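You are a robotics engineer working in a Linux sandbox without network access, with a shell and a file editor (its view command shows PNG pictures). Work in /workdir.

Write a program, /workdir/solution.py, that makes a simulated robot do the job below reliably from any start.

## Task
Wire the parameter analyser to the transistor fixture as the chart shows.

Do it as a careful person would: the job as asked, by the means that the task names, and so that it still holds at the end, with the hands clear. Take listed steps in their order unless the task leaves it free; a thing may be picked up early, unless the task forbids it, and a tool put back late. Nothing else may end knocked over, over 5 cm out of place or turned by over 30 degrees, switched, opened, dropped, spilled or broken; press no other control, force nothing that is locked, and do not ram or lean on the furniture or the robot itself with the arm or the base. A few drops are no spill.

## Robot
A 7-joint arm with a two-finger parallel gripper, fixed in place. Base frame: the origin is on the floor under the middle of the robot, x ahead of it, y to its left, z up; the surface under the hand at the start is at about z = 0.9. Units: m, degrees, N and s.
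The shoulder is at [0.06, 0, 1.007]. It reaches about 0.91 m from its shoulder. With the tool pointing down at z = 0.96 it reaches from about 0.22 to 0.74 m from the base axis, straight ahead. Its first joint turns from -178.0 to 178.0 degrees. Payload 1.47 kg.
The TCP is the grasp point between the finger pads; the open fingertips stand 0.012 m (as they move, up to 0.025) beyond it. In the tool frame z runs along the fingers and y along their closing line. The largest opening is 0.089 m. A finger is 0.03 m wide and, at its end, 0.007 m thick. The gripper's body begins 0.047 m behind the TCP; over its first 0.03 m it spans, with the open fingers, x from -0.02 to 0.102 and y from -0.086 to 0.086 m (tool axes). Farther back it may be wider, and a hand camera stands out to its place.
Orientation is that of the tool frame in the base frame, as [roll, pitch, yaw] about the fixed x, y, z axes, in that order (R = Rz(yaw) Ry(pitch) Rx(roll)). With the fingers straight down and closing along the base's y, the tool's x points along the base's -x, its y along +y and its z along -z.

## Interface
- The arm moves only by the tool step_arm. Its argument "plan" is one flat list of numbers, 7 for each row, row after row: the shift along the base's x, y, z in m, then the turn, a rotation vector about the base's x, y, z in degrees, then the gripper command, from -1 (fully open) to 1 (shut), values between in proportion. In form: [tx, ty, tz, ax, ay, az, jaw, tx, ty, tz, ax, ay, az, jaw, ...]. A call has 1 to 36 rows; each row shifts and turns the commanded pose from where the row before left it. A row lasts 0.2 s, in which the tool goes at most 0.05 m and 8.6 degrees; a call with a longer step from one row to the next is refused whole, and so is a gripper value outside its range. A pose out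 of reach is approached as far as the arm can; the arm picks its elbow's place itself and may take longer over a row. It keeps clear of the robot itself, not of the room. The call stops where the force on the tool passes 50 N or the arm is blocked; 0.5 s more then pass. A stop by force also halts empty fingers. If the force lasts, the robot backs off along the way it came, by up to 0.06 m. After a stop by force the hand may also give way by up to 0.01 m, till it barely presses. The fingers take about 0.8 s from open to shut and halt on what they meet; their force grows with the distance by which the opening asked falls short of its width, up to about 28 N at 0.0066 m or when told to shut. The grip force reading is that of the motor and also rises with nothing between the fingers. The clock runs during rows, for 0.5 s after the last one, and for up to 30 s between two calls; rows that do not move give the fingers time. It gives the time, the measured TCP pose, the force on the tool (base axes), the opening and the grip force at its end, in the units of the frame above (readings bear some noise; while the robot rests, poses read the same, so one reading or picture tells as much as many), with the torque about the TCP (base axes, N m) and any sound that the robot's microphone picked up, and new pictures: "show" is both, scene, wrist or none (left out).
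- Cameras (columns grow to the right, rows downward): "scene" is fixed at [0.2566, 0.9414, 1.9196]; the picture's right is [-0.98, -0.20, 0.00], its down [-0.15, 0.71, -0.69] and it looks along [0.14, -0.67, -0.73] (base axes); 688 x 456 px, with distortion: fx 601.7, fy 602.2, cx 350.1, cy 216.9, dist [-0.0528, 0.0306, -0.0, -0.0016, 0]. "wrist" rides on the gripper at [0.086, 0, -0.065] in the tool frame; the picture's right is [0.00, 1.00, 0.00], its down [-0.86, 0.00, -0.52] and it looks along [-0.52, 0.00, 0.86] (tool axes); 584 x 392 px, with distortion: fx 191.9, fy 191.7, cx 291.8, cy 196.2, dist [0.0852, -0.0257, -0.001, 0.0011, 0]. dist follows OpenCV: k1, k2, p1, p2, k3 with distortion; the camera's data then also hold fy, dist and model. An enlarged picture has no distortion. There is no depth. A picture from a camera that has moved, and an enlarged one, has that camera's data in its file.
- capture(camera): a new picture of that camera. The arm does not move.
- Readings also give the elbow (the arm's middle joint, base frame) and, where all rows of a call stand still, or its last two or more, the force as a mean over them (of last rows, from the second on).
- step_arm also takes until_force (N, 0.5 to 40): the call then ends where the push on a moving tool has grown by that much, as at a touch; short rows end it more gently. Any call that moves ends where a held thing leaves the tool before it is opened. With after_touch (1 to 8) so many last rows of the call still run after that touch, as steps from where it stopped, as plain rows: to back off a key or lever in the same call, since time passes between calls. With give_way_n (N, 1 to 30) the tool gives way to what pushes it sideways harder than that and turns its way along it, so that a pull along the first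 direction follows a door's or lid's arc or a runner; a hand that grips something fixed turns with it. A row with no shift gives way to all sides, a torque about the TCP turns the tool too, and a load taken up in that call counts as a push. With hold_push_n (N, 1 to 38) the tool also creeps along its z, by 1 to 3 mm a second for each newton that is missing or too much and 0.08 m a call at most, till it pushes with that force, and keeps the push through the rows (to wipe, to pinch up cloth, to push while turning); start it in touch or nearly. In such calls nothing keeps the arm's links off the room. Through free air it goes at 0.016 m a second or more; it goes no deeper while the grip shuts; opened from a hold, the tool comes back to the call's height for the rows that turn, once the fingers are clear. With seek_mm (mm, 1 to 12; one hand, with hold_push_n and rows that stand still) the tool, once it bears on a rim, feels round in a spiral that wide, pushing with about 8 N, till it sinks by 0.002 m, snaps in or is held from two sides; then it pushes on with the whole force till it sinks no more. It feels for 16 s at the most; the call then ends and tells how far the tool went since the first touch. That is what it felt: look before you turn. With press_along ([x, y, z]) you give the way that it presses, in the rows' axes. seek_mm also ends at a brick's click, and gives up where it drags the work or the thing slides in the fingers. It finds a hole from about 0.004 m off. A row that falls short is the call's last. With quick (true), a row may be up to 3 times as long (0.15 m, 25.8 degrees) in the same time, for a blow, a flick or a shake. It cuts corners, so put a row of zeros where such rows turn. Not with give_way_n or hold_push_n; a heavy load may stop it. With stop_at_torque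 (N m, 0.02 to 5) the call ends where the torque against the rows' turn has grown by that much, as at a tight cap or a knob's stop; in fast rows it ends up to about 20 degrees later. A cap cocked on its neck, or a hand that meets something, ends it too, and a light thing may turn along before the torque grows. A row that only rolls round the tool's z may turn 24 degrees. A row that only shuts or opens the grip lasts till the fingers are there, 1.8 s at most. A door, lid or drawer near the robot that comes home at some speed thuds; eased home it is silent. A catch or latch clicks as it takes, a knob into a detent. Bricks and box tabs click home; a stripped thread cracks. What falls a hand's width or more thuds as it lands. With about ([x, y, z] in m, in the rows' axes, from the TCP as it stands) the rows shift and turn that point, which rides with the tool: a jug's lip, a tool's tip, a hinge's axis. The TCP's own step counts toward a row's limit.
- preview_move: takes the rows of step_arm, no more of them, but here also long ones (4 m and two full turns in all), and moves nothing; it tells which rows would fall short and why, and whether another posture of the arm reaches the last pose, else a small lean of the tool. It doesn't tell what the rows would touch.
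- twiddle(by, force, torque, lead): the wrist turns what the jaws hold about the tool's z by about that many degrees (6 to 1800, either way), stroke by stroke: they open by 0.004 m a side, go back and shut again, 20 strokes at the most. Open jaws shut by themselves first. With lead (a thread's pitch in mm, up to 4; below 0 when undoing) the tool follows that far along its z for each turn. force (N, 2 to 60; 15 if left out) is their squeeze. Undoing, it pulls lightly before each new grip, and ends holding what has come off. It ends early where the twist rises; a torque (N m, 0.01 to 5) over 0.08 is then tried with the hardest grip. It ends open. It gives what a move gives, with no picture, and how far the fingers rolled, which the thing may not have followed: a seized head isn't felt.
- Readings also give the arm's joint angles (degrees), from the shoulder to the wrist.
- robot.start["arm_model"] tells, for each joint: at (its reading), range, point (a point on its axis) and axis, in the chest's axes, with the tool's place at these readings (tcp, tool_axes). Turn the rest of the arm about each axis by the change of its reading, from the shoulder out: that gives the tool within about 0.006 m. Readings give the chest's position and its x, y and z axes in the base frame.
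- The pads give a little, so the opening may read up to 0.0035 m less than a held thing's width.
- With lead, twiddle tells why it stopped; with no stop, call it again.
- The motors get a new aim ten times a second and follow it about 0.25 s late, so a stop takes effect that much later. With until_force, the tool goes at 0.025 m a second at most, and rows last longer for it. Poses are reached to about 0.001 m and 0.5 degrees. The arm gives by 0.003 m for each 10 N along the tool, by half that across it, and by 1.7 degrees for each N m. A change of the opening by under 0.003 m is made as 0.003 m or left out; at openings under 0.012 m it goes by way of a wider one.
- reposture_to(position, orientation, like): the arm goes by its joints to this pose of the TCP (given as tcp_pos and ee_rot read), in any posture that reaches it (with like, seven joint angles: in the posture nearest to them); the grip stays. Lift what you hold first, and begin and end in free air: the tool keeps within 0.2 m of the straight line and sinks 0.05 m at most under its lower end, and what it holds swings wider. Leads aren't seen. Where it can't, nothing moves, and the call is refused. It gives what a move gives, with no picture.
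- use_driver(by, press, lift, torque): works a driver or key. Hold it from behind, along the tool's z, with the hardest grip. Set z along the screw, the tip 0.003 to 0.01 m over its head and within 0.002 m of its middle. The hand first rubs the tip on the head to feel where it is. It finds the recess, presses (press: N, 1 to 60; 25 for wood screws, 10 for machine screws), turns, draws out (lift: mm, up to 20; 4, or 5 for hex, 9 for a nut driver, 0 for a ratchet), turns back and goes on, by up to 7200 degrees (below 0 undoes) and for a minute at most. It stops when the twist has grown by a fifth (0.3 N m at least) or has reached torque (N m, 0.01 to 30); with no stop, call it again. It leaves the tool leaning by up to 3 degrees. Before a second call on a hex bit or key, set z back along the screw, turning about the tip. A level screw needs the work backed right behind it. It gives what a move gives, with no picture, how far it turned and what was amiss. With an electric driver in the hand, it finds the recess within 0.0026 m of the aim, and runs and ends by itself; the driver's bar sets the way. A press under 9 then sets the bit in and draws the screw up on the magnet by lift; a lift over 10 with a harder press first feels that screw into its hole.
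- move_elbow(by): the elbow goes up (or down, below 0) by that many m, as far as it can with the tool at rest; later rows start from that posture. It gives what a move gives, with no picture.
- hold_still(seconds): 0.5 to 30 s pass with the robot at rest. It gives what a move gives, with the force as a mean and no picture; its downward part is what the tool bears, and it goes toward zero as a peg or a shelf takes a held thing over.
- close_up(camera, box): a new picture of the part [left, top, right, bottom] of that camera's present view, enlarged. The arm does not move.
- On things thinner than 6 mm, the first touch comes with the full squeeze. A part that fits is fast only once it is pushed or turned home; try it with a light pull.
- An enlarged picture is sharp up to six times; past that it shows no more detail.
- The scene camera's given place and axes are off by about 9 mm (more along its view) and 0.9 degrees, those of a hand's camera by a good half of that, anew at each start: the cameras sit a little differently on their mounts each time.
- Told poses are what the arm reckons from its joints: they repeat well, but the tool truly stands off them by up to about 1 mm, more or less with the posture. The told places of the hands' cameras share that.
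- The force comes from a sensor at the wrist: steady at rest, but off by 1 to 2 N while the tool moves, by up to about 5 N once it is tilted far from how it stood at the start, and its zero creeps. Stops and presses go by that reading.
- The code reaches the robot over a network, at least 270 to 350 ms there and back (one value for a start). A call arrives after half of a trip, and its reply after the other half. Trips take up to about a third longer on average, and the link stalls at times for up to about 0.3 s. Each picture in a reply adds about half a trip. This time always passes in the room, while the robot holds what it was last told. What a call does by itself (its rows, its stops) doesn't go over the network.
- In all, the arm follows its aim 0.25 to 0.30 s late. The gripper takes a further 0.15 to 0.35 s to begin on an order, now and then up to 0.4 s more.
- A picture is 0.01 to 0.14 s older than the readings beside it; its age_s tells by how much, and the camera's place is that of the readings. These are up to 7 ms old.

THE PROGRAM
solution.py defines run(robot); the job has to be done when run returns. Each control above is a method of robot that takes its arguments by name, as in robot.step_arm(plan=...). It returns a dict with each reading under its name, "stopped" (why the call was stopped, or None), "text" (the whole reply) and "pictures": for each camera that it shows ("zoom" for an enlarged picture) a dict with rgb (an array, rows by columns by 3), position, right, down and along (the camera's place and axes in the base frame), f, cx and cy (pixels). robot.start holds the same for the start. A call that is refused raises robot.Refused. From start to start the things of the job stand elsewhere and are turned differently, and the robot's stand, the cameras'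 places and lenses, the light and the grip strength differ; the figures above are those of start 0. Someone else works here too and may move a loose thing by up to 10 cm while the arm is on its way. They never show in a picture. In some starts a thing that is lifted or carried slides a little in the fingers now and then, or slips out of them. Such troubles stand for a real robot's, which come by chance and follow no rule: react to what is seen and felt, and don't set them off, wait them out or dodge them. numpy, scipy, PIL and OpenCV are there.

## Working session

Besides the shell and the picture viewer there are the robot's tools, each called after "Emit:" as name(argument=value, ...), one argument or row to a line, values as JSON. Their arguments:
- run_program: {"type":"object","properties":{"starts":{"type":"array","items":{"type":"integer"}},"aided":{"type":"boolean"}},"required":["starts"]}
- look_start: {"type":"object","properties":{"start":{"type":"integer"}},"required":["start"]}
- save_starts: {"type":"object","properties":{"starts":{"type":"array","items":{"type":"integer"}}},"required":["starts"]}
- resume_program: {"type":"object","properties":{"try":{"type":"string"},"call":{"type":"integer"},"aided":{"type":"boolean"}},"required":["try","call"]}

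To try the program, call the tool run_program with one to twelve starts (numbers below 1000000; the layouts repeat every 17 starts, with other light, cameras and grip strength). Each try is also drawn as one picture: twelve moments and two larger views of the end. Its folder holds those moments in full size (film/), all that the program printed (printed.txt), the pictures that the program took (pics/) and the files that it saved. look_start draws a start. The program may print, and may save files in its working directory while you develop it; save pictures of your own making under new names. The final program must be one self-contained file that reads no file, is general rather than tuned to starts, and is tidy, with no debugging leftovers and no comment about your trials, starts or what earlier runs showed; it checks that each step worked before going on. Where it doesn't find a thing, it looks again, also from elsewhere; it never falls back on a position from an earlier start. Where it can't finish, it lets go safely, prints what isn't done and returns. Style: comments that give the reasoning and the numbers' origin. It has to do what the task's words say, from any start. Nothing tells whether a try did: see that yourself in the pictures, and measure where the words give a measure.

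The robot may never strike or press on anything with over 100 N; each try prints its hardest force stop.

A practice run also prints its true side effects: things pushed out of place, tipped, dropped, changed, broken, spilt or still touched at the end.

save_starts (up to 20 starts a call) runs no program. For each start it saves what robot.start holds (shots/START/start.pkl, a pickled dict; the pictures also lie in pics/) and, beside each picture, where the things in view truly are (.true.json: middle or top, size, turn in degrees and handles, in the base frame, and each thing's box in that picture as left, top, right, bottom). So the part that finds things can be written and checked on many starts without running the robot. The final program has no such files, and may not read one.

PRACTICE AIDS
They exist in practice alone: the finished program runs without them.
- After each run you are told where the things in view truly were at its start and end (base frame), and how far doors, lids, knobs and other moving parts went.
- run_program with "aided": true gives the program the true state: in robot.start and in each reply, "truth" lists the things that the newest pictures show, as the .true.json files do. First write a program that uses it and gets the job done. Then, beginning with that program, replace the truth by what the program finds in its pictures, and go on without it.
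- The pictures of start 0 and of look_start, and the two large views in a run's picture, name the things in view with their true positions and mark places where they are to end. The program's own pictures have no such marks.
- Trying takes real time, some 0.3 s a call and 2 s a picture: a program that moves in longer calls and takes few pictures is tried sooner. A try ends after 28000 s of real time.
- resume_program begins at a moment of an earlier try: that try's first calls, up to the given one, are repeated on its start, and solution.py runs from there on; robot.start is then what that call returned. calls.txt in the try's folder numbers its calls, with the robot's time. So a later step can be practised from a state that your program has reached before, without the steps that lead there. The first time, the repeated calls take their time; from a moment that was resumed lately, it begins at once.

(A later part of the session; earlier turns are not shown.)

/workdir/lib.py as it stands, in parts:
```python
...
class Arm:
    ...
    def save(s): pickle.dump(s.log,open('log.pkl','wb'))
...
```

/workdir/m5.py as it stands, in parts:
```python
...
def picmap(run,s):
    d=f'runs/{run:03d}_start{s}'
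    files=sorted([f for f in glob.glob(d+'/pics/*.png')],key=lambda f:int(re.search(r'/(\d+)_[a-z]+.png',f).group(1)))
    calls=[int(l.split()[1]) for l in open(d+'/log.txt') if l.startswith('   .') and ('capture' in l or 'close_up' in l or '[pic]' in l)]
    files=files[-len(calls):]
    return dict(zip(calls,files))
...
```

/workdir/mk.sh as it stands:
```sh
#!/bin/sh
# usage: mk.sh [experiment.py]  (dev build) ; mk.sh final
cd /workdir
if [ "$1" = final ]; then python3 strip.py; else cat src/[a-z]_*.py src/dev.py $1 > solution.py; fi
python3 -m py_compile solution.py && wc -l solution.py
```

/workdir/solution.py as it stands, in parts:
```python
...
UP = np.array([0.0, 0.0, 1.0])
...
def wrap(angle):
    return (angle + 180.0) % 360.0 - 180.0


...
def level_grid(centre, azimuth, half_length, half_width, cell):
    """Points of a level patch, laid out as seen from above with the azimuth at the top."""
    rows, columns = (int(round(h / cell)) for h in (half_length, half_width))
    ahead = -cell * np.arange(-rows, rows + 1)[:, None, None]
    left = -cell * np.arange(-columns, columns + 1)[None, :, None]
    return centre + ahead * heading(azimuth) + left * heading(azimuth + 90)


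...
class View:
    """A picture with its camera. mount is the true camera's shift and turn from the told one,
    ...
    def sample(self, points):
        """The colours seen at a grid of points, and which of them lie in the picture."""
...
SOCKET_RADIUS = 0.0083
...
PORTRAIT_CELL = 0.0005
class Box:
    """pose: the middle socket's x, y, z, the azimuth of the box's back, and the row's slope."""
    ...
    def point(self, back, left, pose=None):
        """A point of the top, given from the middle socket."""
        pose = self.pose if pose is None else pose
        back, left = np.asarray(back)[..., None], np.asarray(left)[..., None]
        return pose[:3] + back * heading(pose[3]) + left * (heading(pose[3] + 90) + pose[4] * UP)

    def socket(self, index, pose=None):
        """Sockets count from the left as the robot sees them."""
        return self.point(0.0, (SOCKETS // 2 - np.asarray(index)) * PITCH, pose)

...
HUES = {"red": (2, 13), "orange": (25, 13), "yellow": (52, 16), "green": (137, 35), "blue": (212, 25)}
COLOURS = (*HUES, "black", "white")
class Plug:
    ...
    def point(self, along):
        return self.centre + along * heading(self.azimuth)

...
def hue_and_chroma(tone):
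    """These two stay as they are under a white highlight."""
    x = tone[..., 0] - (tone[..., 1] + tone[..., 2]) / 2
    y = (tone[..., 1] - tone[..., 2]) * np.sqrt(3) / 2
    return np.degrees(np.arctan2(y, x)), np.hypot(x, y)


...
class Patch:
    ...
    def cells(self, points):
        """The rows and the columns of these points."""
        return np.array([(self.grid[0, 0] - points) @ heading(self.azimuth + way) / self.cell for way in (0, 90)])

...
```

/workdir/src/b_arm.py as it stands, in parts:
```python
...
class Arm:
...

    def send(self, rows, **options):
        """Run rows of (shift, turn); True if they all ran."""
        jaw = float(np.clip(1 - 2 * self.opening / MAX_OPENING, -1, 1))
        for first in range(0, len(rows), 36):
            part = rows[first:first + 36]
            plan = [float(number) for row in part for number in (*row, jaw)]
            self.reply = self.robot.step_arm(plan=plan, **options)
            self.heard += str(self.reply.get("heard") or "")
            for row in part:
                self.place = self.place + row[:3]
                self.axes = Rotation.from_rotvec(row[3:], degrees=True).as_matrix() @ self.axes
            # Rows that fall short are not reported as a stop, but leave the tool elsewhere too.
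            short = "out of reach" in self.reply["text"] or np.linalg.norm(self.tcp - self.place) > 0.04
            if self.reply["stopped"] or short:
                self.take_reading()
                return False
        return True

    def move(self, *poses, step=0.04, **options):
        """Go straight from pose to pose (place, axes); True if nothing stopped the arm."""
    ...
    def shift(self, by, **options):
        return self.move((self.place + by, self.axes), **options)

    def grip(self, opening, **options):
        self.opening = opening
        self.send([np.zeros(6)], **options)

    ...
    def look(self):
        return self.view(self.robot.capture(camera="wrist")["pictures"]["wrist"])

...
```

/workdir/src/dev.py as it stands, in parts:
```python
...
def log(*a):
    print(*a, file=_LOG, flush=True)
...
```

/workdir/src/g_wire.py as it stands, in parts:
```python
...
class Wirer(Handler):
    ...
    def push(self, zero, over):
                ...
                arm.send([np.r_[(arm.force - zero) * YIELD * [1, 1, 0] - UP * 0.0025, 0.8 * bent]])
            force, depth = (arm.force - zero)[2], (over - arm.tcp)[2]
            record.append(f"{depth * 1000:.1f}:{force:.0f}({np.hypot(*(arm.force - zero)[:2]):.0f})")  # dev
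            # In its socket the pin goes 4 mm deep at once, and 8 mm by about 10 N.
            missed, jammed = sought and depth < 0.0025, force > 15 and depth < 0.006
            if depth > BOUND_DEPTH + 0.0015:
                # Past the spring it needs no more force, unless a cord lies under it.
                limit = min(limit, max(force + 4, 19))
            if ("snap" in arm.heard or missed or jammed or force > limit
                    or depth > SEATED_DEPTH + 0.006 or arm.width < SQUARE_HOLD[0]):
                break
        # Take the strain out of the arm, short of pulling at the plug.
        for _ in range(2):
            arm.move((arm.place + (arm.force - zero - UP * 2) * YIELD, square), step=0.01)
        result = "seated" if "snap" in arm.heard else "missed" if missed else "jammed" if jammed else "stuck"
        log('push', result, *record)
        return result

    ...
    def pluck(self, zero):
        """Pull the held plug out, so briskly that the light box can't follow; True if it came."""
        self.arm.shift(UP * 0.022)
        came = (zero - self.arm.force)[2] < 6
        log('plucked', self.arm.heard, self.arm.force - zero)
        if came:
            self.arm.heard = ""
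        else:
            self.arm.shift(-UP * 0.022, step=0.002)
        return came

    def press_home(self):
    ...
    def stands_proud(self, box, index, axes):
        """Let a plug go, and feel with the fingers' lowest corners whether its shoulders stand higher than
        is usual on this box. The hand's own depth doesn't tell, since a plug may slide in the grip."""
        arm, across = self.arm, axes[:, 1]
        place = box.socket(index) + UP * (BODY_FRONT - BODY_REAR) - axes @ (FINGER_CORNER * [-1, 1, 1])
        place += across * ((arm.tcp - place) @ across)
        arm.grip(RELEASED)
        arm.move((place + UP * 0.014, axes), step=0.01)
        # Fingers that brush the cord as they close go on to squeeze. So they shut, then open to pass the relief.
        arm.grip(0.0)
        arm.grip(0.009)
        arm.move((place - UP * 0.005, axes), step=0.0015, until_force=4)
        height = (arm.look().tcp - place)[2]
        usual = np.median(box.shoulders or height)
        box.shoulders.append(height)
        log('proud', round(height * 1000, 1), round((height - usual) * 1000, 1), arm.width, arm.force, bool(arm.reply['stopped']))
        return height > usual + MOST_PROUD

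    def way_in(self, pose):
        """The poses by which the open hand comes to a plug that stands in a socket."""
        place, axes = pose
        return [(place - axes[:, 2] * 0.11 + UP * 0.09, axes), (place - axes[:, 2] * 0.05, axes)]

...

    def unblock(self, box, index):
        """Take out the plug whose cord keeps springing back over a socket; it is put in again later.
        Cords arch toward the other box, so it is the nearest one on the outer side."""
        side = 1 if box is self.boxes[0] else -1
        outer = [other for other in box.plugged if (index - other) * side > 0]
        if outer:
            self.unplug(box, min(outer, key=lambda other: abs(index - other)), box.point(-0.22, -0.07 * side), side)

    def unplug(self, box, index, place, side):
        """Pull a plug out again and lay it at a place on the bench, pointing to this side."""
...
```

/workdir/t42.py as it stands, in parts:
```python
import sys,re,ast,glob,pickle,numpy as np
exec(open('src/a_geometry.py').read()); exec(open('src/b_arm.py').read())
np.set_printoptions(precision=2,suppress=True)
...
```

```bash
cd /workdir && cat m4.py m5.py; grep -n "green analyser 3" runs/062_start175/log.txt; awk '/===== green analyser 3/{f=1} f' runs/062_start175/log.txt | cut -c1-190 | tail -62
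```

```text
import sys,glob,re
from PIL import Image,ImageDraw
run=int(sys.argv[1]); starts=sys.argv[2].split(',')
W,H=500,336
im=Image.new('RGB',(W*4,H*((len(starts)+1)//2)))
for k,s in enumerate(starts):
    z=sorted(glob.glob(f'runs/{run:03d}_start{s}/pics/*_zoom.png'),key=lambda f:int(re.search(r'(\d+)_zoom',f).group(1)))
    for j,f in enumerate((z[-4],z[-1])):
        p=Image.open(f).convert('RGB').resize((W,H)); ImageDraw.Draw(p).text((4,4),s,fill='yellow')
        im.paste(p,(W*(2*(k%2)+j),H*(k//2)))
im.save(sys.argv[3])
import sys,glob,re,json,numpy as np
from PIL import Image,ImageDraw
def picmap(run,s):
    d=f'runs/{run:03d}_start{s}'
    files=sorted([f for f in glob.glob(d+'/pics/*.png')],key=lambda f:int(re.search(r'/(\d+)_[a-z]+.png',f).group(1)))
    calls=[int(l.split()[1]) for l in open(d+'/log.txt') if l.startswith('   .') and ('capture' in l or 'close_up' in l or '[pic]' in l)]
    files=files[-len(calls):]
    return dict(zip(calls,files))
if __name__=='__main__':
    items=[a.split(':') for a in sys.argv[2:]]
    W,H=400,400
    im=Image.new('RGB',(W*4,H*((len(items)+3)//4)))
    for k,(run,s,c) in enumerate(items):
        m=picmap(int(run),s); f=m[int(c)]
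        p=Image.open(f).convert('RGB').crop((242,140,342,240)).resize((W,H),Image.BICUBIC); ImageDraw.Draw(p).text((4,4),f'{s} {c}',fill='yellow')
        im.paste(p,(W*(k%4),H*(k//4)))
    im.save(sys.argv[1])
966:===== green analyser 3
   . 783 step 1461.6 [0.6044, 0.1878, 1.0088] F [-1.7, -0.7, 12.4] w 0.0129 q [8, 2, 17, 118, -48, 39, -100]  
   . 784 step 1462.7 [0.6042, 0.1878, 1.0083] F [-0.3, -0.5, 14.2] w 0.0129 q [8, 2, 17, 118, -48, 39, -100]  
   . 785 step 1467.5 [0.6044, 0.188, 1.0073] F [-2.2, -0.8, 14.0] w 0.0129 q [8, 2, 17, 118, -49, 39, -100]  
   . 786 step 1468.6 [0.6042, 0.1881, 1.0065] F [-0.2, -0.8, 15.5] w 0.0129 q [8, 3, 17, 118, -49, 39, -99]  
   . 787 step 1469.7 [0.6043, 0.1879, 1.0044] F [-0.9, -0.2, 16.2] w 0.0129 q [8, 3, 17, 118, -49, 39, -99]  heard: snap 
   . 788 step 1470.7 [0.604, 0.1878, 1.0041] F [1.1, 1.7, 8.9] w 0.0129 q [8, 2, 17, 119, -49, 38, -99]  
   . 789 step 1471.8 [0.604, 0.1877, 1.0041] F [3.6, 2.6, 5.1] w 0.0129 q [8, 2, 17, 119, -49, 38, -99]  
push seated 1.9:3(1) 3.6:4(1) 4.8:6(1) 6.5:5(0) 8.4:8(2) 8.7:10(1) 9.2:12(2) 9.7:14(1) R 10.7:14(2) 11.5:15(1) 13.6:16(1)
   . 790 step 1474.1 [0.6039, 0.188, 1.0035] F [0.3, 1.9, 1.3] w 0.0129 q [8, 2, 17, 119, -50, 38, -99] stopped in row 7: the force on the tool changed by as much a 
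pressed 0.6 [0.3 1.9 1.3]
depth 14.5
   . 791 step 1475.5 [0.6024, 0.1866, 1.0039] F [-0.5, 0.7, 1.7] w 0.0221 q [8, 2, 17, 118, -49, 39, -99]  
   . 792 step 1477.4 [0.6202, 0.18, 1.0417] F [-0.5, 0.9, -0.6] w 0.0221 q [8, 3, 17, 112, -43, 43, -107]  
   . 793 step 1479.1 [0.62, 0.1808, 1.0424] F [0.0, 2.2, 0.2] w 0.0028 q [8, 3, 17, 112, -43, 43, -107]  
   . 794 step 1481.1 [0.6202, 0.1803, 1.0419] F [-0.1, 1.2, 0.7] w 0.0055 q [8, 3, 17, 112, -43, 43, -107]  
   . 795 step 1483.3 [0.6203, 0.1813, 1.0356] F [0.2, 1.0, 1.6] w 0.0055 q [8, 3, 17, 112, -44, 43, -106] stopped in row 7: the force on the tool changed by as much a 
   . 796 capture wrist
proud 7.8 6.4 0.0055 [0.2 1.  1.6] True
   . 797 step 1485.3 [0.6204, 0.1801, 1.0355] F [-0.5, 0.6, 0.9] w 0.0221 q [8, 3, 17, 113, -44, 43, -106]  
   . 798 step 1486.9 [0.6032, 0.1867, 1.009] F [0.3, 0.4, 3.7] w 0.0221 q [8, 2, 17, 118, -48, 39, -100]  
   . 799 capture wrist
   . 800 step 1488.5 [0.6032, 0.1874, 1.007] F [0.2, -0.2, 3.9] w 0.0221 q [8, 2, 17, 118, -48, 39, -100]  
   . 801 step 1490.2 [0.6034, 0.1885, 1.0067] F [0.9, 0.8, 3.9] w 0.0129 q [8, 2, 17, 118, -48, 39, -101]  
   . 802 step 1491.3 [0.6022, 0.1875, 1.0149] F [-4.5, 2.1, -6.9] w 0.0131 q [8, 2, 17, 117, -44, 40, -104]  
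plucked snap [-4.2  1.7 -7.4]
   . 803 step 1494.6 [0.6027, 0.1894, 1.0197] F [-6.0, -0.6, 18.9] w 0.0131 q [9, 1, 17, 118, -48, 39, -100]  heard: pop 
   . 804 step 1496.0 [0.6039, 0.1886, 1.0195] F [0.0, 0.5, 0.5] w 0.0131 q [9, 1, 17, 117, -47, 40, -101] stopped in row 3: the force on the tool changed by as much a 
   . 805 step 1497.0 [0.6034, 0.1887, 1.0175] F [-1.3, 1.7, 2.8] w 0.0131 q [9, 2, 17, 117, -46, 40, -102]  
   . 806 step 1498.1 [0.6033, 0.1885, 1.0175] F [-0.9, 2.9, 3.1] w 0.0131 q [8, 2, 17, 117, -46, 40, -102]  
   . 807 step 1499.2 [0.6035, 0.1885, 1.0175] F [0.2, 1.8, 1.4] w 0.0131 q [8, 2, 17, 117, -45, 40, -103]  
push seated -0.6:2(2)
   . 808 step 1501.6 [0.603, 0.189, 1.0115] F [-3.8, -0.8, 12.5] w 0.0131 q [9, 2, 17, 117, -47, 40, -100]  
pressed 6.0 [-3.8 -0.8 12.5]
   . 809 step 1503.5 [0.6028, 0.1887, 1.0113] F [-0.8, -0.1, 0.7] w 0.0239 q [9, 2, 17, 118, -48, 40, -100]  
   . 810 step 1505.6 [0.5364, 0.2124, 1.1767] F [-0.5, -0.5, 0.4] w 0.0239 q [13, -10, 20, 105, -31, 62, -116]  
   . 811 repo 1508.9 [0.3796, 0.0125, 1.2598] F [0.0, 0.7, 0.2] w 0.0239 q [1, -45, 0, 117, 0, 77, 0]  
   . 812 step 1510.5 [0.3798, 0.0132, 1.2597] F [0.0, 0.5, 0.5] w 0.012 q [1, -45, 0, 117, 0, 77, 0]  
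   . 813 capture wrist
   . 814 close_up wrist
   . 815 close_up wrist
   . 816 repo 1513.4 [0.3799, 0.0132, 1.2597] F [0.0, 0.5, 0.5] w 0.012 q [1, -45, 0, 117, 0, 77, 0]  
   . 817 step 1515.8 [0.4168, 0.1794, 1.1034] F [-0.1, 0.1, 0.0] w 0.012 q [0, -56, 32, 159, -6, 18, 38]  
   . 818 close_up wrist
stands analyser [0.4, 0.34, 0.28, 0.72, 0.25, 0.55, 0.15]
   . 819 step 1518.4 [0.417, 0.2799, 1.1026] F [-0.2, 0.4, 0.2] w 0.012 q [0, -43, 43, 145, -25, 25, 65]  
   . 820 close_up wrist
stands analyser [0.37, 0.08, 0.26, 0.7, 0.24, 0.76, 0.27]
   . 821 step 1521.0 [0.4165, 0.0803, 1.1033] F [-0.1, 0.8, 0.8] w 0.012 q [10, -61, 4, 166, -27, 18, 36]  
   . 822 close_up wrist
stands analyser [0.43, 0.28, 0.47, 0.76, 0.31, 0.71, 0.22]
   . 823 repo 1523.8 [0.38, 0.0128, 1.2599] F [-0.2, 0.1, 0.7] w 0.012 q [1, -45, 0, 117, 0, 77, 0]  
   . 824 step 1526.0 [0.4175, -0.1777, 1.0879] F [0.0, 0.5, 0.1] w 0.012 q [6, -59, -41, 160, -6, 18, -34]  
   . 825 close_up wrist
stands fixture [0.05, 0.32, 0.09, 0.28, 0.04, 0.09, 0.68]
   . 826 step 1528.8 [0.4117, -0.0773, 1.089] F [0.0, 1.0, 0.1] w 0.012 q [1, -65, -21, 170, -3, 16, -19]  
   . 827 close_up wrist
stands fixture [0.1, 0.45, 0.16, 0.0, 0.0, 0.11, 0.7]
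   . 828 step 1532.2 [0.4234, -0.2765, 1.0887] F [0.2, 0.4, -0.1] w 0.012 q [15, -54, -57, 146, -5, 22, -46]  
   . 829 close_up wrist
stands fixture [0.17, 0.15, 0.13, 0.0, 0.0, 0.05, 0.71]
   . 830 step 1534.8 [0.4229, -0.2774, 1.1403] F [0.2, 0.6, 0.1] w 0.012 q [14, -53, -52, 140, -4, 29, -42]  
   . 831 repo 1537.0 [0.3798, 0.0136, 1.2601] F [-0.8, 0.5, -0.2] w 0.012 q [2, -45, 0, 117, 0, 77, 0]  
```

```bash
cd /workdir && python3 - <<'E'
import glob,re
from PIL import Image
from m5 import picmap
m=picmap(62,'174')
L=open('runs/062_start174/log.txt').read().split('\n')
i0=[i for i,l in enumerate(L) if l.startswith('===== orange fixture')]
i1=[i for i,l in enumerate(L) if l.startswith('===== orange analyser')][0]
for l in L[i0[0]:i1+8]:
    if not l.startswith('   .') or 'capture' in l or 'close_up' in l: print(l[:70].strip(), end=' | ')
z=sorted(glob.glob('runs/062_start174/pics/*_zoom.png'),key=lambda f:int(re.search(r'(\d+)_zoom',f).group(1)))
im=Image.new('RGB',(584*3,392))
for k,f in enumerate(z[-3:]): 
    p=Image.open(f).convert('RGB'); print(p.size); im.paste(p.resize((584,392)),(584*k,0))
im.save('v/a.png')
E
```

```text
===== orange fixture 0 | . 354 capture wrist | . 355 close_up wrist | . 356 close_up wrist | rough [(array([ 0.5042, -0.1799,  0.9067]), np.float64(-94.7), 0.89), | strain 0.06847710200264763 | . 359 close_up wrist | close [(array([ 0.5036, -0.1789,  0.9082]), np.float64(-96.2), 0.97)] | others [] | take [ 0.5036 -0.1789  0.9002] az -96 tilt 50 roll 0 open 0.022 crowdi | landed 0.4 | width 0.0131 | tip [13.1521 -0.     50.4113] way 0 | . 375 capture wrist | touch -0.3 | . 378 capture wrist | push stuck 0.5:0(0) 2.3:2(1) 4.1:3(1) 4.7:5(2) 6.4:5(1) 8.4:7(2) 8.8:8 | . 399 capture wrist | plucked  [0.1 0.2 0.1] | . 406 capture wrist | touch 1.3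 | . 409 capture wrist | . 415 capture wrist | push stuck 1.1:3(2) 1.1:7(3) S 8.1:-0(1) 7.9:3(1) 8.1:5(1) 8.7:8(2) 9. | . 430 capture wrist | plucked  [ 0.1  0.4 -1. ] | . 437 capture wrist | touch 1.8 | swept None | . 443 capture wrist | push seated 3.9:3(2) 4.4:4(1) 5.3:6(0) 8.5:5(1) 8.6:8(1) 9.4:11(2) 9.9 | pressed 0.1 [ 4.8 -0.9  0.3] | depth 14.2 | . 467 capture wrist | proud 2.9 1.5 0.0083 [ 1.2 -1.4  2. ] True | . 470 capture wrist | plucked snappop [0.3 0.  0.4] | . 477 capture wrist | touch 2.8 | swept None | . 483 capture wrist | . 489 capture wrist | push stuck 1.6:3(2) 1.7:6(3) S 5.9:2(0) 5.7:3(1) 5.9:6(1) 8.6:5(2) 8.9 | . 505 capture wrist | plucked  [0.5 0.  0.2] | strain 0.24211162563747246 | . 523 capture wrist | plucked pop [-0.5  0.3 -0.1] | unplugged | TROUBLE the plug did not go into the fixture: a cord stays under it | ===== orange fixture 0 | . 541 capture wrist | . 543 close_up wrist | measured fixture [ 0.6696 -0.1192  0.9557  2.1186 -0.0009] 0.934030413 | . 545 capture wrist | . 546 close_up wrist | . 547 close_up wrist | rough [(array([ 0.5042, -0.1808,  0.9067]), np.float64(-120.7), 0.9), | strain 0.05 | . 550 close_up wrist | close [(array([ 0.5033, -0.1795,  0.9082]), np.float64(-116.2), 0.89)] | others [] | relocate to [ 0.4484 -0.1755  0.9002] swing 12.000000000008129 failure | take [ 0.5033 -0.1795  0.9002] az -116 tilt 50 roll 0 open 0.022 crowd | landed 0.2 | width 0.0131 | ===== orange fixture 0 | . 564 capture wrist | . 565 close_up wrist | . 566 close_up wrist | rough [(array([ 0.4503, -0.176 ,  0.9067]), np.float64(-130.7), 0.93), | strain 0.17284818662465823 | . 569 close_up wrist | close [(array([ 0.4495, -0.1747,  0.9082]), np.float64(-126.2), 0.87)] | others [('red', array([ 0.392 , -0.1941,  0.9082]), np.float64(-90.7), | take [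 0.4495 -0.1747  0.9002] az -126 tilt 50 roll 0 open 0.022 crowd | landed 0.4 | width 0.0128 | flattened 0.5 [ 0.8 -0.3  0.6] | tip [11.0574 -0.     52.0996] way 0 | . 586 capture wrist | touch -1.8 | . 589 capture wrist | . 595 capture wrist | push jammed 0.6:3(1) 0.6:6(2) S 4.7:1(1) 4.8:4(1) 4.8:8(3) 5.0:9(0) 5. | . 603 capture wrist | swung [-1.8 -0.2 11.9] 12.7 [0.7373 0.5226 8.3843] [-0.3765  0.9264 -0 | swung [ 0.5 -0.3 10. ] 12.7 [0.6761 0.5628 6.9099] [-0.3765  0.9264 -0 | swung [-0.8 -0.7  8.5] 12.7 [0.4272 0.6704 5.4843] [-0.3765  0.9264 -0 | pressed 1.9 [ 1.5 -0.3  1.2] | . 611 capture wrist | plucked  [0.2 0.2 0. ] | . 618 capture wrist | touch -0.7 | . 621 capture wrist | push seated 3.6:3(1) 4.5:4(1) 5.1:6(2) 8.7:6(1) 9.0:9(3) 9.3:10(1) 10. | pressed 0.0 [ 3.6 -0.4  1.6] | depth 14.1 | . 644 capture wrist | proud 2.3 0.8 0.0099 [ 0.7 -1.3  1.6] True | ===== orange analyser 1 | . 649 capture wrist | . 650 close_up wrist | . 651 close_up wrist | rough [(array([0.5721, 0.466 , 0.9067]), np.float64(85.3), 0.85), (arr | strain 0.0 | (584, 391)
(584, 391)
(584, 391)
```

View /workdir/v/a.png

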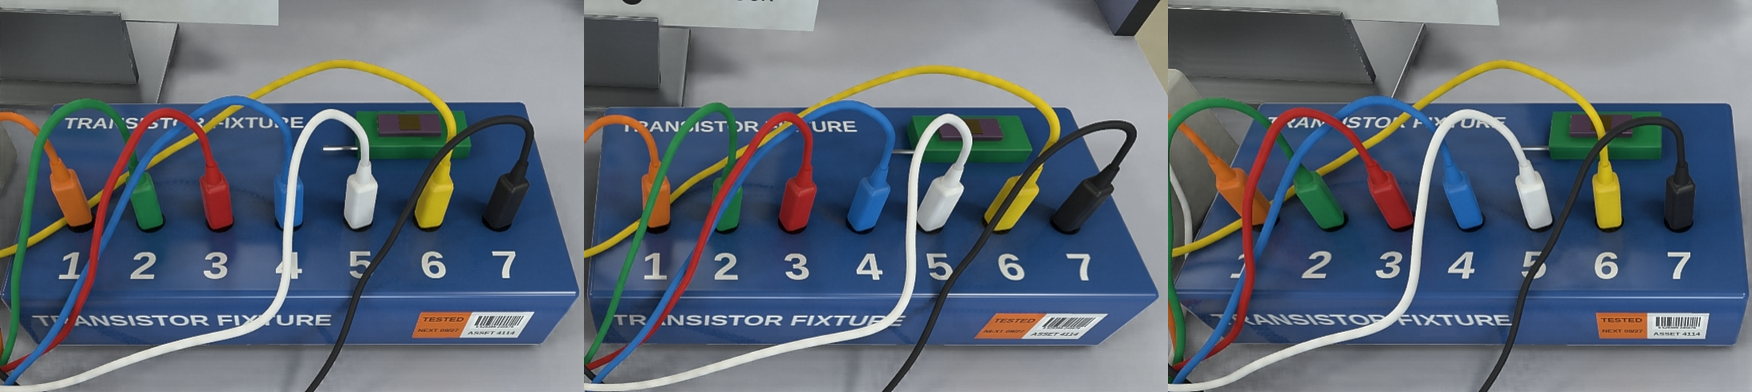

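```bash
cd /workdir && grep -c "a cord stays under it" runs/0[45-6]*_start*/log.txt 2>/dev/null | grep -v ":0"; ls -d runs/0[45-6]*_start*/log.txt | wc -l; sed -n 1,120p src/e_plugs.py; grep -n "shoulders\|portrait" src/c_boxes.py; grep -h "^proud" runs/062_start*/log.txt runs/061*/log.txt | awk '{print $4}' | sort | uniq -c
```

```text
runs/056_start151/log.txt:1
runs/062_start174/log.txt:1
runs/062_start215/log.txt:1
110
# ---------------------------------------------------------------- finding plugs

# A plug along its pin, from its middle: the relief's end, the body's two ends, the pin's tip.
RELIEF_END, BODY_REAR, BODY_FRONT, PIN_TIP = -0.026, -0.0155, 0.0135, 0.028
PLUG_WIDTH, CORD_WIDTH = 0.013, 0.0036
# Hues (degrees) of the insulation, with the grey table as white, and how far each may stray.
HUES = {"red": (2, 13), "orange": (25, 13), "yellow": (52, 16), "green": (137, 35), "blue": (212, 25)}
COLOURS = (*HUES, "black", "white")


class Plug:
    """A plug that lies flat: its middle, the azimuth of its pin, and how well it matched."""

    def __init__(self, colour, centre, azimuth, score):
        self.colour, self.centre, self.azimuth, self.score = colour, centre, azimuth, score

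    def point(self, along):
        return self.centre + along * heading(self.azimuth)

    def top(self):
        """Points of its upper side, for keeping the fingers off it."""
        across = heading(self.azimuth + 90) * PLUG_WIDTH / 2
        body = [self.point(along) + side * across
                for along in np.linspace(BODY_REAR, BODY_FRONT, 7) for side in (-1, 0, 1)]
        ends = [self.point(along) for along in (RELIEF_END, -0.021, 0.02, PIN_TIP)]
        return np.vstack([np.array(body) + UP * PLUG_WIDTH / 2, np.array(ends) + UP * 0.003])


def hue_and_chroma(tone):
    """These two stay as they are under a white highlight."""
    x = tone[..., 0] - (tone[..., 1] + tone[..., 2]) / 2
    y = (tone[..., 1] - tone[..., 2]) * np.sqrt(3) / 2
    return np.degrees(np.arctan2(y, x)), np.hypot(x, y)


def ramp(values, zero_at, one_at):
    return np.clip((values - zero_at) / (one_at - zero_at), 0, 1)


class Patch:
    """A level patch as seen from above, pieced from views; tone is the colour over the table's."""

    def __init__(self, views, grid, hidden):
        self.grid = grid
        self.cell = float(np.linalg.norm(grid[0, 1] - grid[0, 0]))
        self.azimuth = azimuth_of(grid[0, 0] - grid[1, 0])
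        self.tone = np.ones(grid.shape, np.float32)
        self.seen = np.zeros(grid.shape[:2], bool)
        for view in views:
            colours, seen = view.sample(grid)
            seen &= ~hidden(view, grid)
            if seen.sum() > 100:
                # Each picture has its own exposure. The table is most of its lighter half.
                light = colours[seen & (colours.sum(-1) >= np.median(colours[seen].sum(-1)))]
                self.tone[seen] = colours[seen] / np.percentile(light, 30, axis=0)
                self.seen |= seen
        # The table's own shading and glare: a median over 5 cm, more than any plug covers.
        coarse = cv2.resize(self.tone, None, fx=self.cell / 0.004, fy=self.cell / 0.004, interpolation=cv2.INTER_AREA)
        coarse = cv2.medianBlur(np.uint8(np.clip(coarse * 150, 0, 255)), 13)
        self.ground = cv2.resize(np.float32(coarse) / 150, grid.shape[1::-1], interpolation=cv2.INTER_LINEAR)

    def on_bench(self, margin):
        """The cells that keep this far from the floor, which is warmer in colour than the table,
        and from large dark things. Patches under 6 cm across are leads."""
        light = self.ground.mean(-1)
        other = (self.ground[..., 0] - self.ground[..., 2] > 0.07 * light) | (light < 0.6)
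        other = ndimage.minimum_filter(other, 2 * int(0.03 / self.cell) + 1)
        return ~ndimage.maximum_filter(other, 2 * int((0.03 + margin) / self.cell) + 1)

    def cells(self, points):
        """The rows and the columns of these points."""
        return np.array([(self.grid[0, 0] - points) @ heading(self.azimuth + way) / self.cell for way in (0, 90)])

    def at(self, values, points):
        """The values of a map over this patch at these points."""
        return ndimage.map_coordinates(np.float32(values), self.cells(points).reshape(2, -1), order=1,
                                       mode="nearest").reshape(np.shape(points)[:-1])

    def paint(self, colour):
        """How much each cell has this colour: 1 on a lead, 0 on the table."""
        tone = cv2.GaussianBlur(self.tone, (0, 0), max(0.0005 / self.cell, 0.5))
        hue, chroma = hue_and_chroma(tone)
        saturation = chroma / tone.max(-1).clip(0.45)
        grey = ramp(saturation, 0.3, 0.18)
        if colour in HUES:
            middle, spread = HUES[colour]
            amount = ramp(np.abs(wrap(hue - middle)), spread, 0.6 * spread) * ramp(saturation, 0.15, 0.38)
        elif colour == "black":
            # Black gives 0.3 of the table's light and a shadow 0.6; from afar, blur lightens a cord.
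            dark = 0.55 if self.cell > 0.001 else 0.38
            amount = grey * ramp(tone.mean(-1) / self.ground.mean(-1).clip(0.6), dark + 0.23, dark)
        else:
            # White is only a seventh lighter than the table and a little warmer; the shadow
            # round it counts against the surroundings and so helps.
            step = tone - self.ground
            amount = grey * np.clip((step.mean(-1) + step[..., 0] - step[..., 2] - 0.04) / 0.18, -0.1, 1)
        return np.float32(amount * self.seen)

    def anything(self):
        """How much each cell is covered by a lead of whatever colour."""
        return np.max([self.paint(colour) for colour in COLOURS], axis=0)

    def foreign(self, colour):
        """The points that are covered by leads of other colours."""
        own = ndimage.maximum_filter(self.paint(colour) > 0.2, 2 * int(0.001 / self.cell) + 1)
        return self.grid[(self.anything() > 0.7) & ~own]

    def shows_pin(self, plug):
        """Whether a thin line stands out ahead of a plug; shadows and glare have none."""
        profile = self.at(self.tone.mean(-1), level_grid(plug.point(0.021), plug.azimuth, 0.005, 0.007, 0.0005)).mean(0)
        return np.abs(2 * profile[8:-8] - profile[5:-11] - profile[11:-5]).max() > 0.1


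def plug_filter(cell, angle, blur):
    """Weights that sum to about 1 on a plug's paint; angle is the pin's, from the patch's top."""
    reach = int(0.044 / cell)
    down, right = cell * np.mgrid[-reach:reach + 1, -reach:reach + 1]
    c, s = np.cos(np.radians(angle)), np.sin(np.radians(angle))
    along, aside = -down * c - right * s, np.abs(down * s - right * c)
    half = PLUG_WIDTH / 2
18:        self.portrait = self.home = None
20:        self.plugged, self.shoulders = {}, []
68:        """The pose, within reach and these turns, at which a view best shows the portrait's lettering."""
74:        template = lettering(cv2.resize(self.portrait, size, interpolation=cv2.INTER_AREA))
      1 0.0055
      1 0.0059
      1 0.0075
      1 0.0079
      2 0.008
      5 0.0081
      2 0.0082
      2 0.0083
      3 0.0084
      7 0.0085
      1 0.0087
      1 0.0088
      2 0.0092
      2 0.0093
      1 0.0094
     22 0.0095
     26 0.0096
     55 0.0097
     27 0.0099
      6 0.01
     10 0.0101
      1 0.0104
      1 0.0105
      1 0.0122
```

```bash
cd /workdir && for s in 215 204; do echo == $s; grep -v "^   \." runs/062_start$s/log.txt | grep -E "=====|push (stuck|jam|miss)|plucked|TROUBLE|swept|unplug|in front|nudged" | cut -c1-130 | uniq -c | tail -45; done
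```

```text
== 215
      1 nudged -1.0 [-0.6 -0.8 -0.2] [-0.027   0.0009 -0.0148]
      1 nudged -1.0 [-16.3  -0.5   1.7] [-0.0071  0.0004 -0.0006]
      1 ===== slide [0.0241 0.0473] 15
      1 ===== blue fixture 3
      1 in front [1. 1.]
      1 ===== slide [-0.015 -0.015] 0
      1 ===== slide [0.015 0.015] 0
      1 ===== blue analyser 2
      3 ===== yellow fixture 5
      1 ===== yellow analyser 4
      1 ===== white analyser 6
      1 ===== white fixture 4
      1 ===== black analyser 5
      1 ===== black fixture 6
      1 ===== green analyser 3
      1 ===== green fixture 1
      1 ===== orange fixture 0
      1 push stuck 0.9:4(1) S 6.6:0(0) 6.5:3(1) 6.5:6(3) 8.3:6(0) 8.6:9(2) 8.6:12(2) 8.7:15(2) R 11.7:12(4) 11.8:13(3) 12.0:17(2) 12.1:19(
      1 plucked  [-0.7  0.  -0.5]
      1 push stuck 4.4:2(1) 6.5:3(1) 8.1:5(1) 8.4:7(1) 8.8:10(3) 9.2:11(2) 9.6:13(1) R 10.3:13(1) 10.3:16(1) 10.2:20(2) 10.5:21(1) 10.5:24
      1 plucked  [-0.5 -0.1 -0.3]
      1 swept None
      1 push stuck 5.9:3(1) 8.1:4(3) 8.7:4(1) 10.0:7(2) 10.5:9(1) 11.1:11(3) 11.5:13(1) 11.6:16(1) R 12.3:15(3) 12.4:18(4) 12.5:20(1)
      1 plucked  [-0.2  0.2 -0.4]
      1 swept None
      1 push stuck 1.8:3(2) 1.8:6(3) S 9.1:0(1) 9.0:4(1) 9.3:6(2) 9.8:8(3) 10.6:9(1) 11.2:12(3) 11.6:14(0) R 12.1:13(1) 12.2:15(1) 12.4:19
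      1 plucked  [-0.5 -0.1 -0.6]
      1 plucked pop [-0.3  0.3  0.3]
      1 unplugged
      1 TROUBLE the plug did not go into the fixture: a cord stays under it
      2 ===== orange fixture 0
      1 ===== orange analyser 1
      1 ===== red analyser 0
      1 ===== red fixture 2
      1 ===== green fixture 1
      1 push jammed 0.1:3(1) 0.0:7(2) S 2.9:1(1) 3.3:3(0) 3.4:6(1) 3.6:10(2) 3.7:13(2) R 3.8:12(2) 3.5:16(1)
      1 TROUBLE the plug did not go into the fixture: its pin did not enter
      3 ===== green fixture 1
      1 push jammed 0.8:5(2) S 3.9:1(1) 4.0:3(1) 4.0:7(2) 4.0:9(2) 4.0:12(1) 4.0:13(1) R 4.0:13(2) 3.8:16(2)
      1 TROUBLE the plug did not go into the fixture: its pin did not enter
      2 ===== green fixture 1
      1 push jammed 0.7:4(1) S 4.0:1(1) 4.0:4(0) 4.1:8(1) 4.1:10(1) 4.1:14(2) R 4.7:13(3) 4.7:16(2)
      1 plucked  [ 0.  -0.1 -0.7]
== 204
      1 nudged 1.0 [-15.4   0.2  -0.6] [-0.0089  0.0043 -0.0015]
      1 ===== slide [0.02   0.0436] 15
      1 ===== blue fixture 3
      1 in front [1.   0.76]
      1 ===== slide [-0.015 -0.015] 0
      1 ===== slide [0.015 0.015] 0
      1 ===== blue analyser 2
      3 ===== yellow analyser 4
      1 ===== yellow fixture 5
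      1 plucked snappop [ 0.3  0.  -0.3]
      1 plucked snappop [0.  0.3 0. ]
      1 swept None
      2 ===== white analyser 6
      1 ===== white fixture 4
      1 ===== orange fixture 0
      1 ===== orange analyser 1
      1 ===== green analyser 3
      1 ===== green fixture 1
      1 plucked snappop [-0.4  1.  -0.4]
      1 plucked snappop [-0.2  0.3 -0.4]
      1 swept None
      1 plucked snappop [-0.5  0.  -0.9]
      1 swept None
      1 ===== black analyser 5
      1 ===== black fixture 6
      1 ===== red fixture 2
      1 ===== red analyser 0
```

```bash
cd /workdir && sed -n 1,66p src/c_boxes.py; grep -h "^proud" runs/062_start*/log.txt | awk '$4<0.0080 || $4>0.0102'; cat lib.py | head -40; python3 - <<'E'
from m5 import picmap
from PIL import Image
m=picmap(62,'174'); print(m[543]); Image.open(m[543]).convert('RGB').resize((1168,782)).save('v/a.png')
E
```

```text
# ---------------------------------------------------------------- the two boxes

# Sizes of the apparatus, measured from pictures: seven sockets in a row on each box's top.
SOCKETS = 7
PITCH = 0.038
SOCKET_RADIUS = 0.0083
BOX_HALF_WIDTH, BOX_FRONT, BOX_BACK = 0.148, 0.049, 0.098
ANALYSER_HEIGHT, FIXTURE_HEIGHT = 0.070, 0.055
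PORTRAIT_CELL = 0.0005


class Box:
    """pose: the middle socket's x, y, z, the azimuth of the box's back, and the row's slope."""

    def __init__(self, name, height, pose):
        self.name, self.height, self.pose = name, height, np.array(pose, float)
        # A picture of its top and its place as first found.
        self.portrait = self.home = None
        # The colour in each of its sockets, and the heights at which plugs have been felt in them.
        self.plugged, self.shoulders = {}, []

    @property
    def centre(self):
        return self.pose[:3]

    @property
    def azimuth(self):
        return self.pose[3]

    def point(self, back, left, pose=None):
        """A point of the top, given from the middle socket."""
        pose = self.pose if pose is None else pose
        back, left = np.asarray(back)[..., None], np.asarray(left)[..., None]
        return pose[:3] + back * heading(pose[3]) + left * (heading(pose[3] + 90) + pose[4] * UP)

    def socket(self, index, pose=None):
        """Sockets count from the left as the robot sees them."""
        return self.point(0.0, (SOCKETS // 2 - np.asarray(index)) * PITCH, pose)

    def socket_name(self, index):
        return f"the {self.name}'s socket {index + 1} from the left"

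    def local(self, points):
        """Back, left and height over the top."""
        axes = np.column_stack([heading(self.azimuth), heading(self.azimuth + 90), UP])
        return (points - self.centre) @ axes

    def outside(self, points):
        """Level distance from the box's outline, below 0 within it."""
        local = self.local(points)
        along = np.maximum(local[..., 0] - BOX_BACK, -BOX_FRONT - local[..., 0])
        across = np.abs(local[..., 1]) - BOX_HALF_WIDTH
        return np.where((along > 0) & (across > 0), np.hypot(along, across), np.maximum(along, across))

    def corners(self):
        return self.point(np.array([-BOX_FRONT, -BOX_FRONT, BOX_BACK, BOX_BACK]),
                          np.array([1, -1, -1, 1]) * BOX_HALF_WIDTH)

    def grey(self, colours):
        """The lettering is black on the analyser and white on the fixture; coloured leads fade from this."""
        return colours.max(-1) if self.name == "analyser" else colours.min(-1)

    def top_grid(self, pose, margin, cell):
        """The top without its rounded edge, in whole cells of all the sizes in use, plus a margin."""
        return level_grid(self.point(0.024, 0.0, pose), pose[3], 0.072 + margin, 0.144 + margin, cell)

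proud 2.1 0.3 0.0075 [-1.   0.7  0.6] True
proud 1.0 -0.6 0.0105 [-0.3 -0.5 -0.1] True
proud 7.8 6.4 0.0055 [0.2 1.  1.6] True
proud 5.5 4.3 0.0059 [ 1.   1.6 -0.3] True
proud 1.7 -0.3 0.0104 [-0.1 -1.8 -0.2] True
proud 0.9 -0.4 0.0079 [-0.2  0.3  1.1] True
proud 0.1 -0.8 0.0122 [ 0.6  0.1 -0.2] True
import numpy as np, cv2, pickle
from scipy.spatial.transform import Rotation as Ro
def rot(r): return Ro.from_euler('xyz',r['ee_rot'],degrees=True).as_matrix()
def frame(z,x):
    z=np.array(z,float);z/=np.linalg.norm(z);x=np.array(x,float);x-=z*(x@z);x/=np.linalg.norm(x)
    return np.column_stack([x,np.cross(z,x),z])
def lean(az,tilt):
    "tool x horizontal part along az (deg), z leaning by tilt toward az"
    a=np.array([np.cos(np.radians(az)),np.sin(np.radians(az)),0]);t=np.radians(tilt);Z=np.array([0,0,1.])
    return frame(a*np.sin(t)-Z*np.cos(t),a*np.cos(t)+Z*np.sin(t))
MP=np.array([0.0861,0,-0.0655]); MR=frame([-0.5169,0,0.8561],[0,1,0])
def axes(pic): return np.column_stack([pic['right'],pic['down'],pic['along']])
def toolpose(pic):
    R=Ro.from_matrix(axes(pic)@MR.T).as_matrix(); return pic['position']-R@MP,R
def fix(pic,x):
    p=dict(pic);C=axes(p);p['position']=p['position']+C@x[:3];C=C@Ro.from_rotvec(x[3:6]).as_matrix()
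    p['right'],p['down'],p['along']=C.T; return p
def J(w): return float(1-2*w/0.089)
class Arm:
    def __init__(s,robot):
        s.robot=robot; s.r=robot.start; s.jaw=J(s.r['gripper_width']) if s.r['grip_force']<5 else 1; s.log=[]; s.sync()
        s.jaw=float(np.clip(s.jaw,-1,1))
    def sync(s): s.p=np.array(s.r['tcp_pos']); s.R=rot(s.r)
    def true(s):
        pic=s.snap(); p,R=toolpose(pic); print('   cmd-true',np.round((s.p-p)*1000,2),np.round(Ro.from_matrix(s.R@R.T).as_rotvec(degrees=True),2)); s.p,s.R=p,R; return pic
    def say(s,tag=''):
        r=s.r
        extra=[l for l in r['text'].split('\n') if l.split(':')[0] not in ('t','tcp_pos','ee_rot','wrist_force','moment','gripper_width','grip_force','joint angles','elbow','chest position','chest axes') and 'joints allow' not in l]
        print(tag,'t',r['t'],r['tcp_pos'],r['ee_rot'],'F',r['wrist_force'],'M',r['moment'],'w',r['gripper_width'],r['grip_force'],'q',r['joint angles'],r['stopped'],extra)
    def go(s,p=None,R=None,jaw=None,v=0.04,w=8,tag='',**kw):
        if jaw is not None: s.jaw=jaw
        d=np.zeros(3) if p is None else np.array(p)-s.p
        a=np.zeros(3) if R is None else Ro.from_matrix(R@s.R.T).as_rotvec(degrees=True)
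        n=int(max(1,np.ceil(np.linalg.norm(d)/v),np.ceil(np.linalg.norm(a)/w)))
        assert n<=36
        s.r=s.robot.step_arm(plan=[float(x) for x in list(d/n)+list(a/n)+[s.jaw]]*n,**kw); s.say(tag)
        s.p=s.p+d; s.R=Ro.from_rotvec(a,degrees=True).as_matrix()@s.R
        if s.r['stopped']: s.sync()
        return s.r
    def rep(s,p,R,like=None,tag=''):
runs/062_start174/pics/598_zoom.png
```

View /workdir/v/a.png

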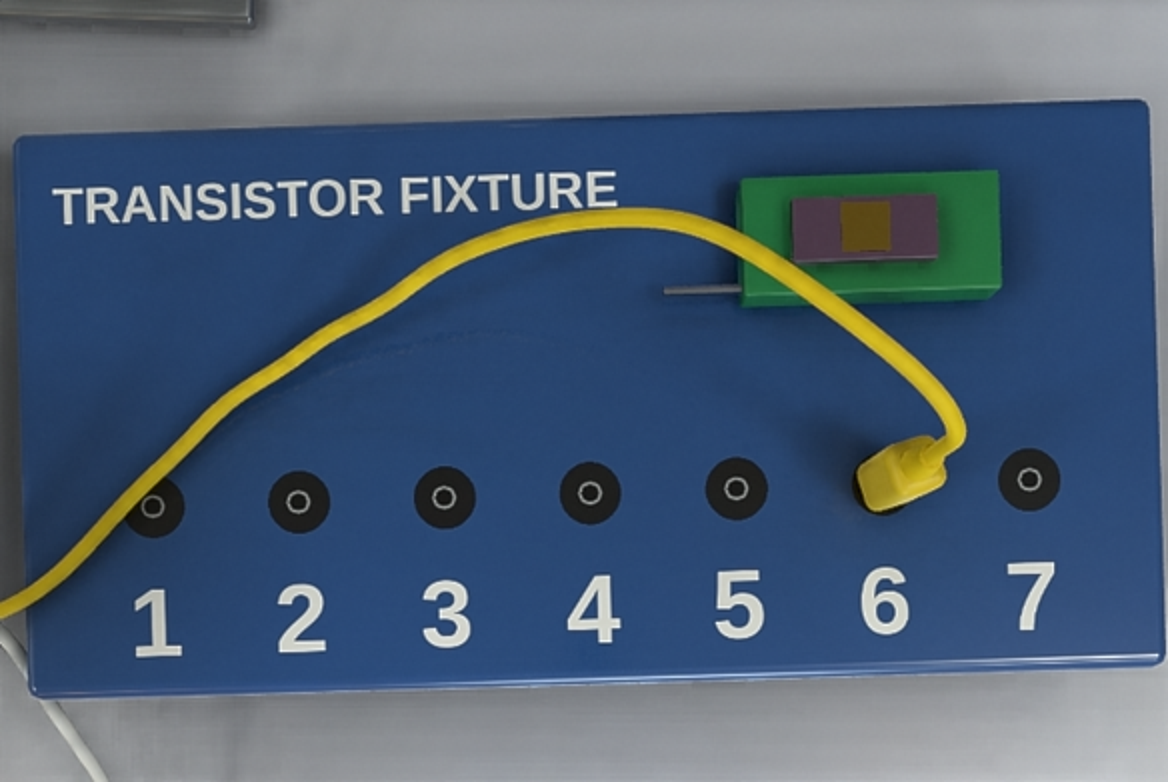

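```bash
cd /workdir && python3 - <<'E'
import re
p='src/g_wire.py'; s=open(p).read()
def rep(a,b):
    global s
    assert s.count(a)==1,(s.count(a),a)
    s=s.replace(a,b)
rep('''            if ("snap" in arm.heard or missed or jammed or force > limit
''','''            if (arm.clicked or missed or jammed or force > limit
''')
rep('''"seated" if "snap" in arm.heard else''','''"seated" if arm.clicked else''')
rep('''        self.arm.shift(UP * 0.022)
        came = (zero - self.arm.force)[2] < 6
        log('plucked', self.arm.heard, self.arm.force - zero)
        if came:
            self.arm.heard = ""
        else:
            self.arm.shift(-UP * 0.022, step=0.002)
        return came
''','''        arm, pops = self.arm, self.arm.heard.count("pop")
        arm.shift(UP * 0.022)
        log('plucked', arm.heard, arm.force - zero)
        if (zero - arm.force)[2] > 6:
            # The box hangs on the plug. It is set down gently, and may still drop off on the way.
            arm.shift(-UP * 0.022, step=0.002)
            if arm.heard.count("pop") == pops:
                return False
        arm.heard = ""
        return True
''')
rep('''        arm.grip(0.009)
        arm.move((place - UP * 0.005, axes), step=0.0015, until_force=4)
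        height = (arm.look().tcp - place)[2]
        usual = np.median(box.shoulders or height)
        box.shoulders.append(height)
''','''        arm.grip(0.009)
        if arm.width < 0.007:
            # They have closed on cords after all and would only feel the relief, so the click has to do.
            log('unfelt', arm.width)
            return False
        arm.move((place - UP * 0.005, axes), step=0.0015, until_force=4)
        height = (arm.look().tcp - place)[2]
        usual = np.median(box.shoulders or height)
        # No plug sits lower than its body's length allows; such a touch has missed the shoulders.
        if height > 0:
            box.shoulders.append(height)
''')
rep('''    def unblock(self, box, index):
        """Take out the plug whose cord keeps springing back over a socket; it is put in again later.
        Cords arch toward the other box, so it is the nearest one on the outer side."""
        side = 1 if box is self.boxes[0] else -1
        outer = [other for other in box.plugged if (index - other) * side > 0]
        if outer:
            self.unplug(box, min(outer, key=lambda other: abs(index - other)), box.point(-0.22, -0.07 * side), side)
''','''    def cords_across(self, box, index):
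        """The colours of the cords that show on a socket's black disc. One that only arches
        over the socket doesn't cover it from both sides."""
        self.go_over()
        self.measure(box, box.pose)
        grid = level_grid(box.socket(index), box.azimuth, SOCKET_RADIUS, SOCKET_RADIUS, PORTRAIT_CELL)
        radius = np.linalg.norm(grid - box.socket(index), axis=-1)
        # This leaves out the bright metal mouth, and the blur at the disc's edge.
        ring, found = (radius > 0.004) & (radius < SOCKET_RADIUS - 0.001), set(COLOURS)
        for aside in (0.05, -0.05):
            self.face(box.socket(index) + self.left * aside - self.ahead * 0.04, self.azimuth, 0, 0.28)
            tone = self.arm.look_at(grid).sample(grid)[0][ring] / 255
            hue, chroma = hue_and_chroma(tone)
            covered = {colour: (np.abs(wrap(hue - middle)) < spread) & (chroma > 0.15)
                       for colour, (middle, spread) in HUES.items()}
            covered["white"] = tone.min(-1) > 0.5
            found &= {colour for colour, cells in covered.items() if cells.mean() > 0.01}
        log('across', found)
        return found

    def unblock(self, box, index):
        """Take out the plug whose cord keeps springing back over a socket; it is put in again later.
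        Cords arch toward the other box, so it is one on the outer side: the one seen there, or the nearest."""
        side = 1 if box is self.boxes[0] else -1
        outer = [other for other in box.plugged if (index - other) * side > 0]
        if outer:
            seen = self.cords_across(box, index)
            culprit = min(outer, key=lambda other: (box.plugged[other] not in seen, abs(index - other)))
            self.unplug(box, culprit, box.point(-0.22, -0.07 * side), side)
''')
open(p,'w').write(s)
p='src/b_arm.py'; s=open(p).read()
rep('''    def send(self, rows, **options):''','''    @property
    def clicked(self):
        """Whether a plug has been heard to snap in, and not to pop out since."""
        return self.heard.rfind("snap") > self.heard.rfind("pop")

    def send(self, rows, **options):''')
open(p,'w').write(s)
E
./mk.sh final && python3 unused.py; awk 'length>120' solution.py
cat > t62.py <<'E'
import json,re,glob,sys,numpy as np,ast
from PIL import Image
import solution as S
from m5 import picmap
def load(f):
    d=json.load(open(f[:-4]+'.json')); p={k:(np.array(v) if isinstance(v,list) else v) for k,v in d.items()}
    p['rgb']=np.array(Image.open(f).convert('RGB')); return p
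class FakeArm:
    def look_at(s,g): return s.v
class W(S.Wirer):
    def __init__(s): s.arm=FakeArm(); s.azimuth=0
    def go_over(s): pass
    def measure(s,*a): pass
    def face(s,*a): pass
for st in sys.argv[1:]:
    L=open(f'runs/062_start{st}/log.txt').read().split('\n'); m=picmap(62,st)
    mount=np.array(ast.literal_eval([l for l in L if l.startswith('mount')][0][6:]))
    for i,l in enumerate(L):
        if l.startswith('measured'):
            c=int([x for x in L[:i] if 'close_up' in x][-1].split()[1])
            name=l.split()[1]; pose=[float(v) for v in re.search(r'\[(.*)\]',l).group(1).split()]
            w=W(); w.arm.v=S.View(load(m[c]),mount); b=S.Box(name,0.055,pose)
            print(st,c,name,[sorted(w.cords_across(b,k)) for k in range(7)])
E
python3 t62.py 174 215 204 | cut -c1-200
```

```text
2005 solution.py
unused run
undefined top self
undefined top across
undefined top body
undefined top ends
undefined top along
undefined top side
174 51 analyser [[], [], [], [], [], [], []]
174 543 fixture [['yellow'], [], [], [], [], ['yellow'], []]
215 51 analyser [[], [], [], [], [], [], []]
215 68 analyser [[], [], [], [], [], [], []]
215 157 fixture [[], [], [], ['blue'], [], [], []]
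215 163 fixture [[], [], [], ['blue'], [], [], []]
215 193 fixture [[], [], [], ['blue'], [], [], []]
215 217 fixture [[], [], [], ['blue'], [], [], []]
215 902 fixture [[], [], [], ['blue', 'white'], ['white'], ['yellow'], []]
204 51 analyser [[], [], [], [], [], [], []]
204 137 fixture [[], [], [], ['blue'], [], [], []]
204 143 fixture [[], [], [], ['blue'], [], [], []]
204 170 fixture [[], [], [], ['blue'], [], [], []]
204 176 fixture [[], [], [], ['blue'], [], [], []]
204 196 fixture [[], [], [], ['blue'], [], [], []]
204 202 fixture [[], [], [], ['blue'], [], [], []]
```

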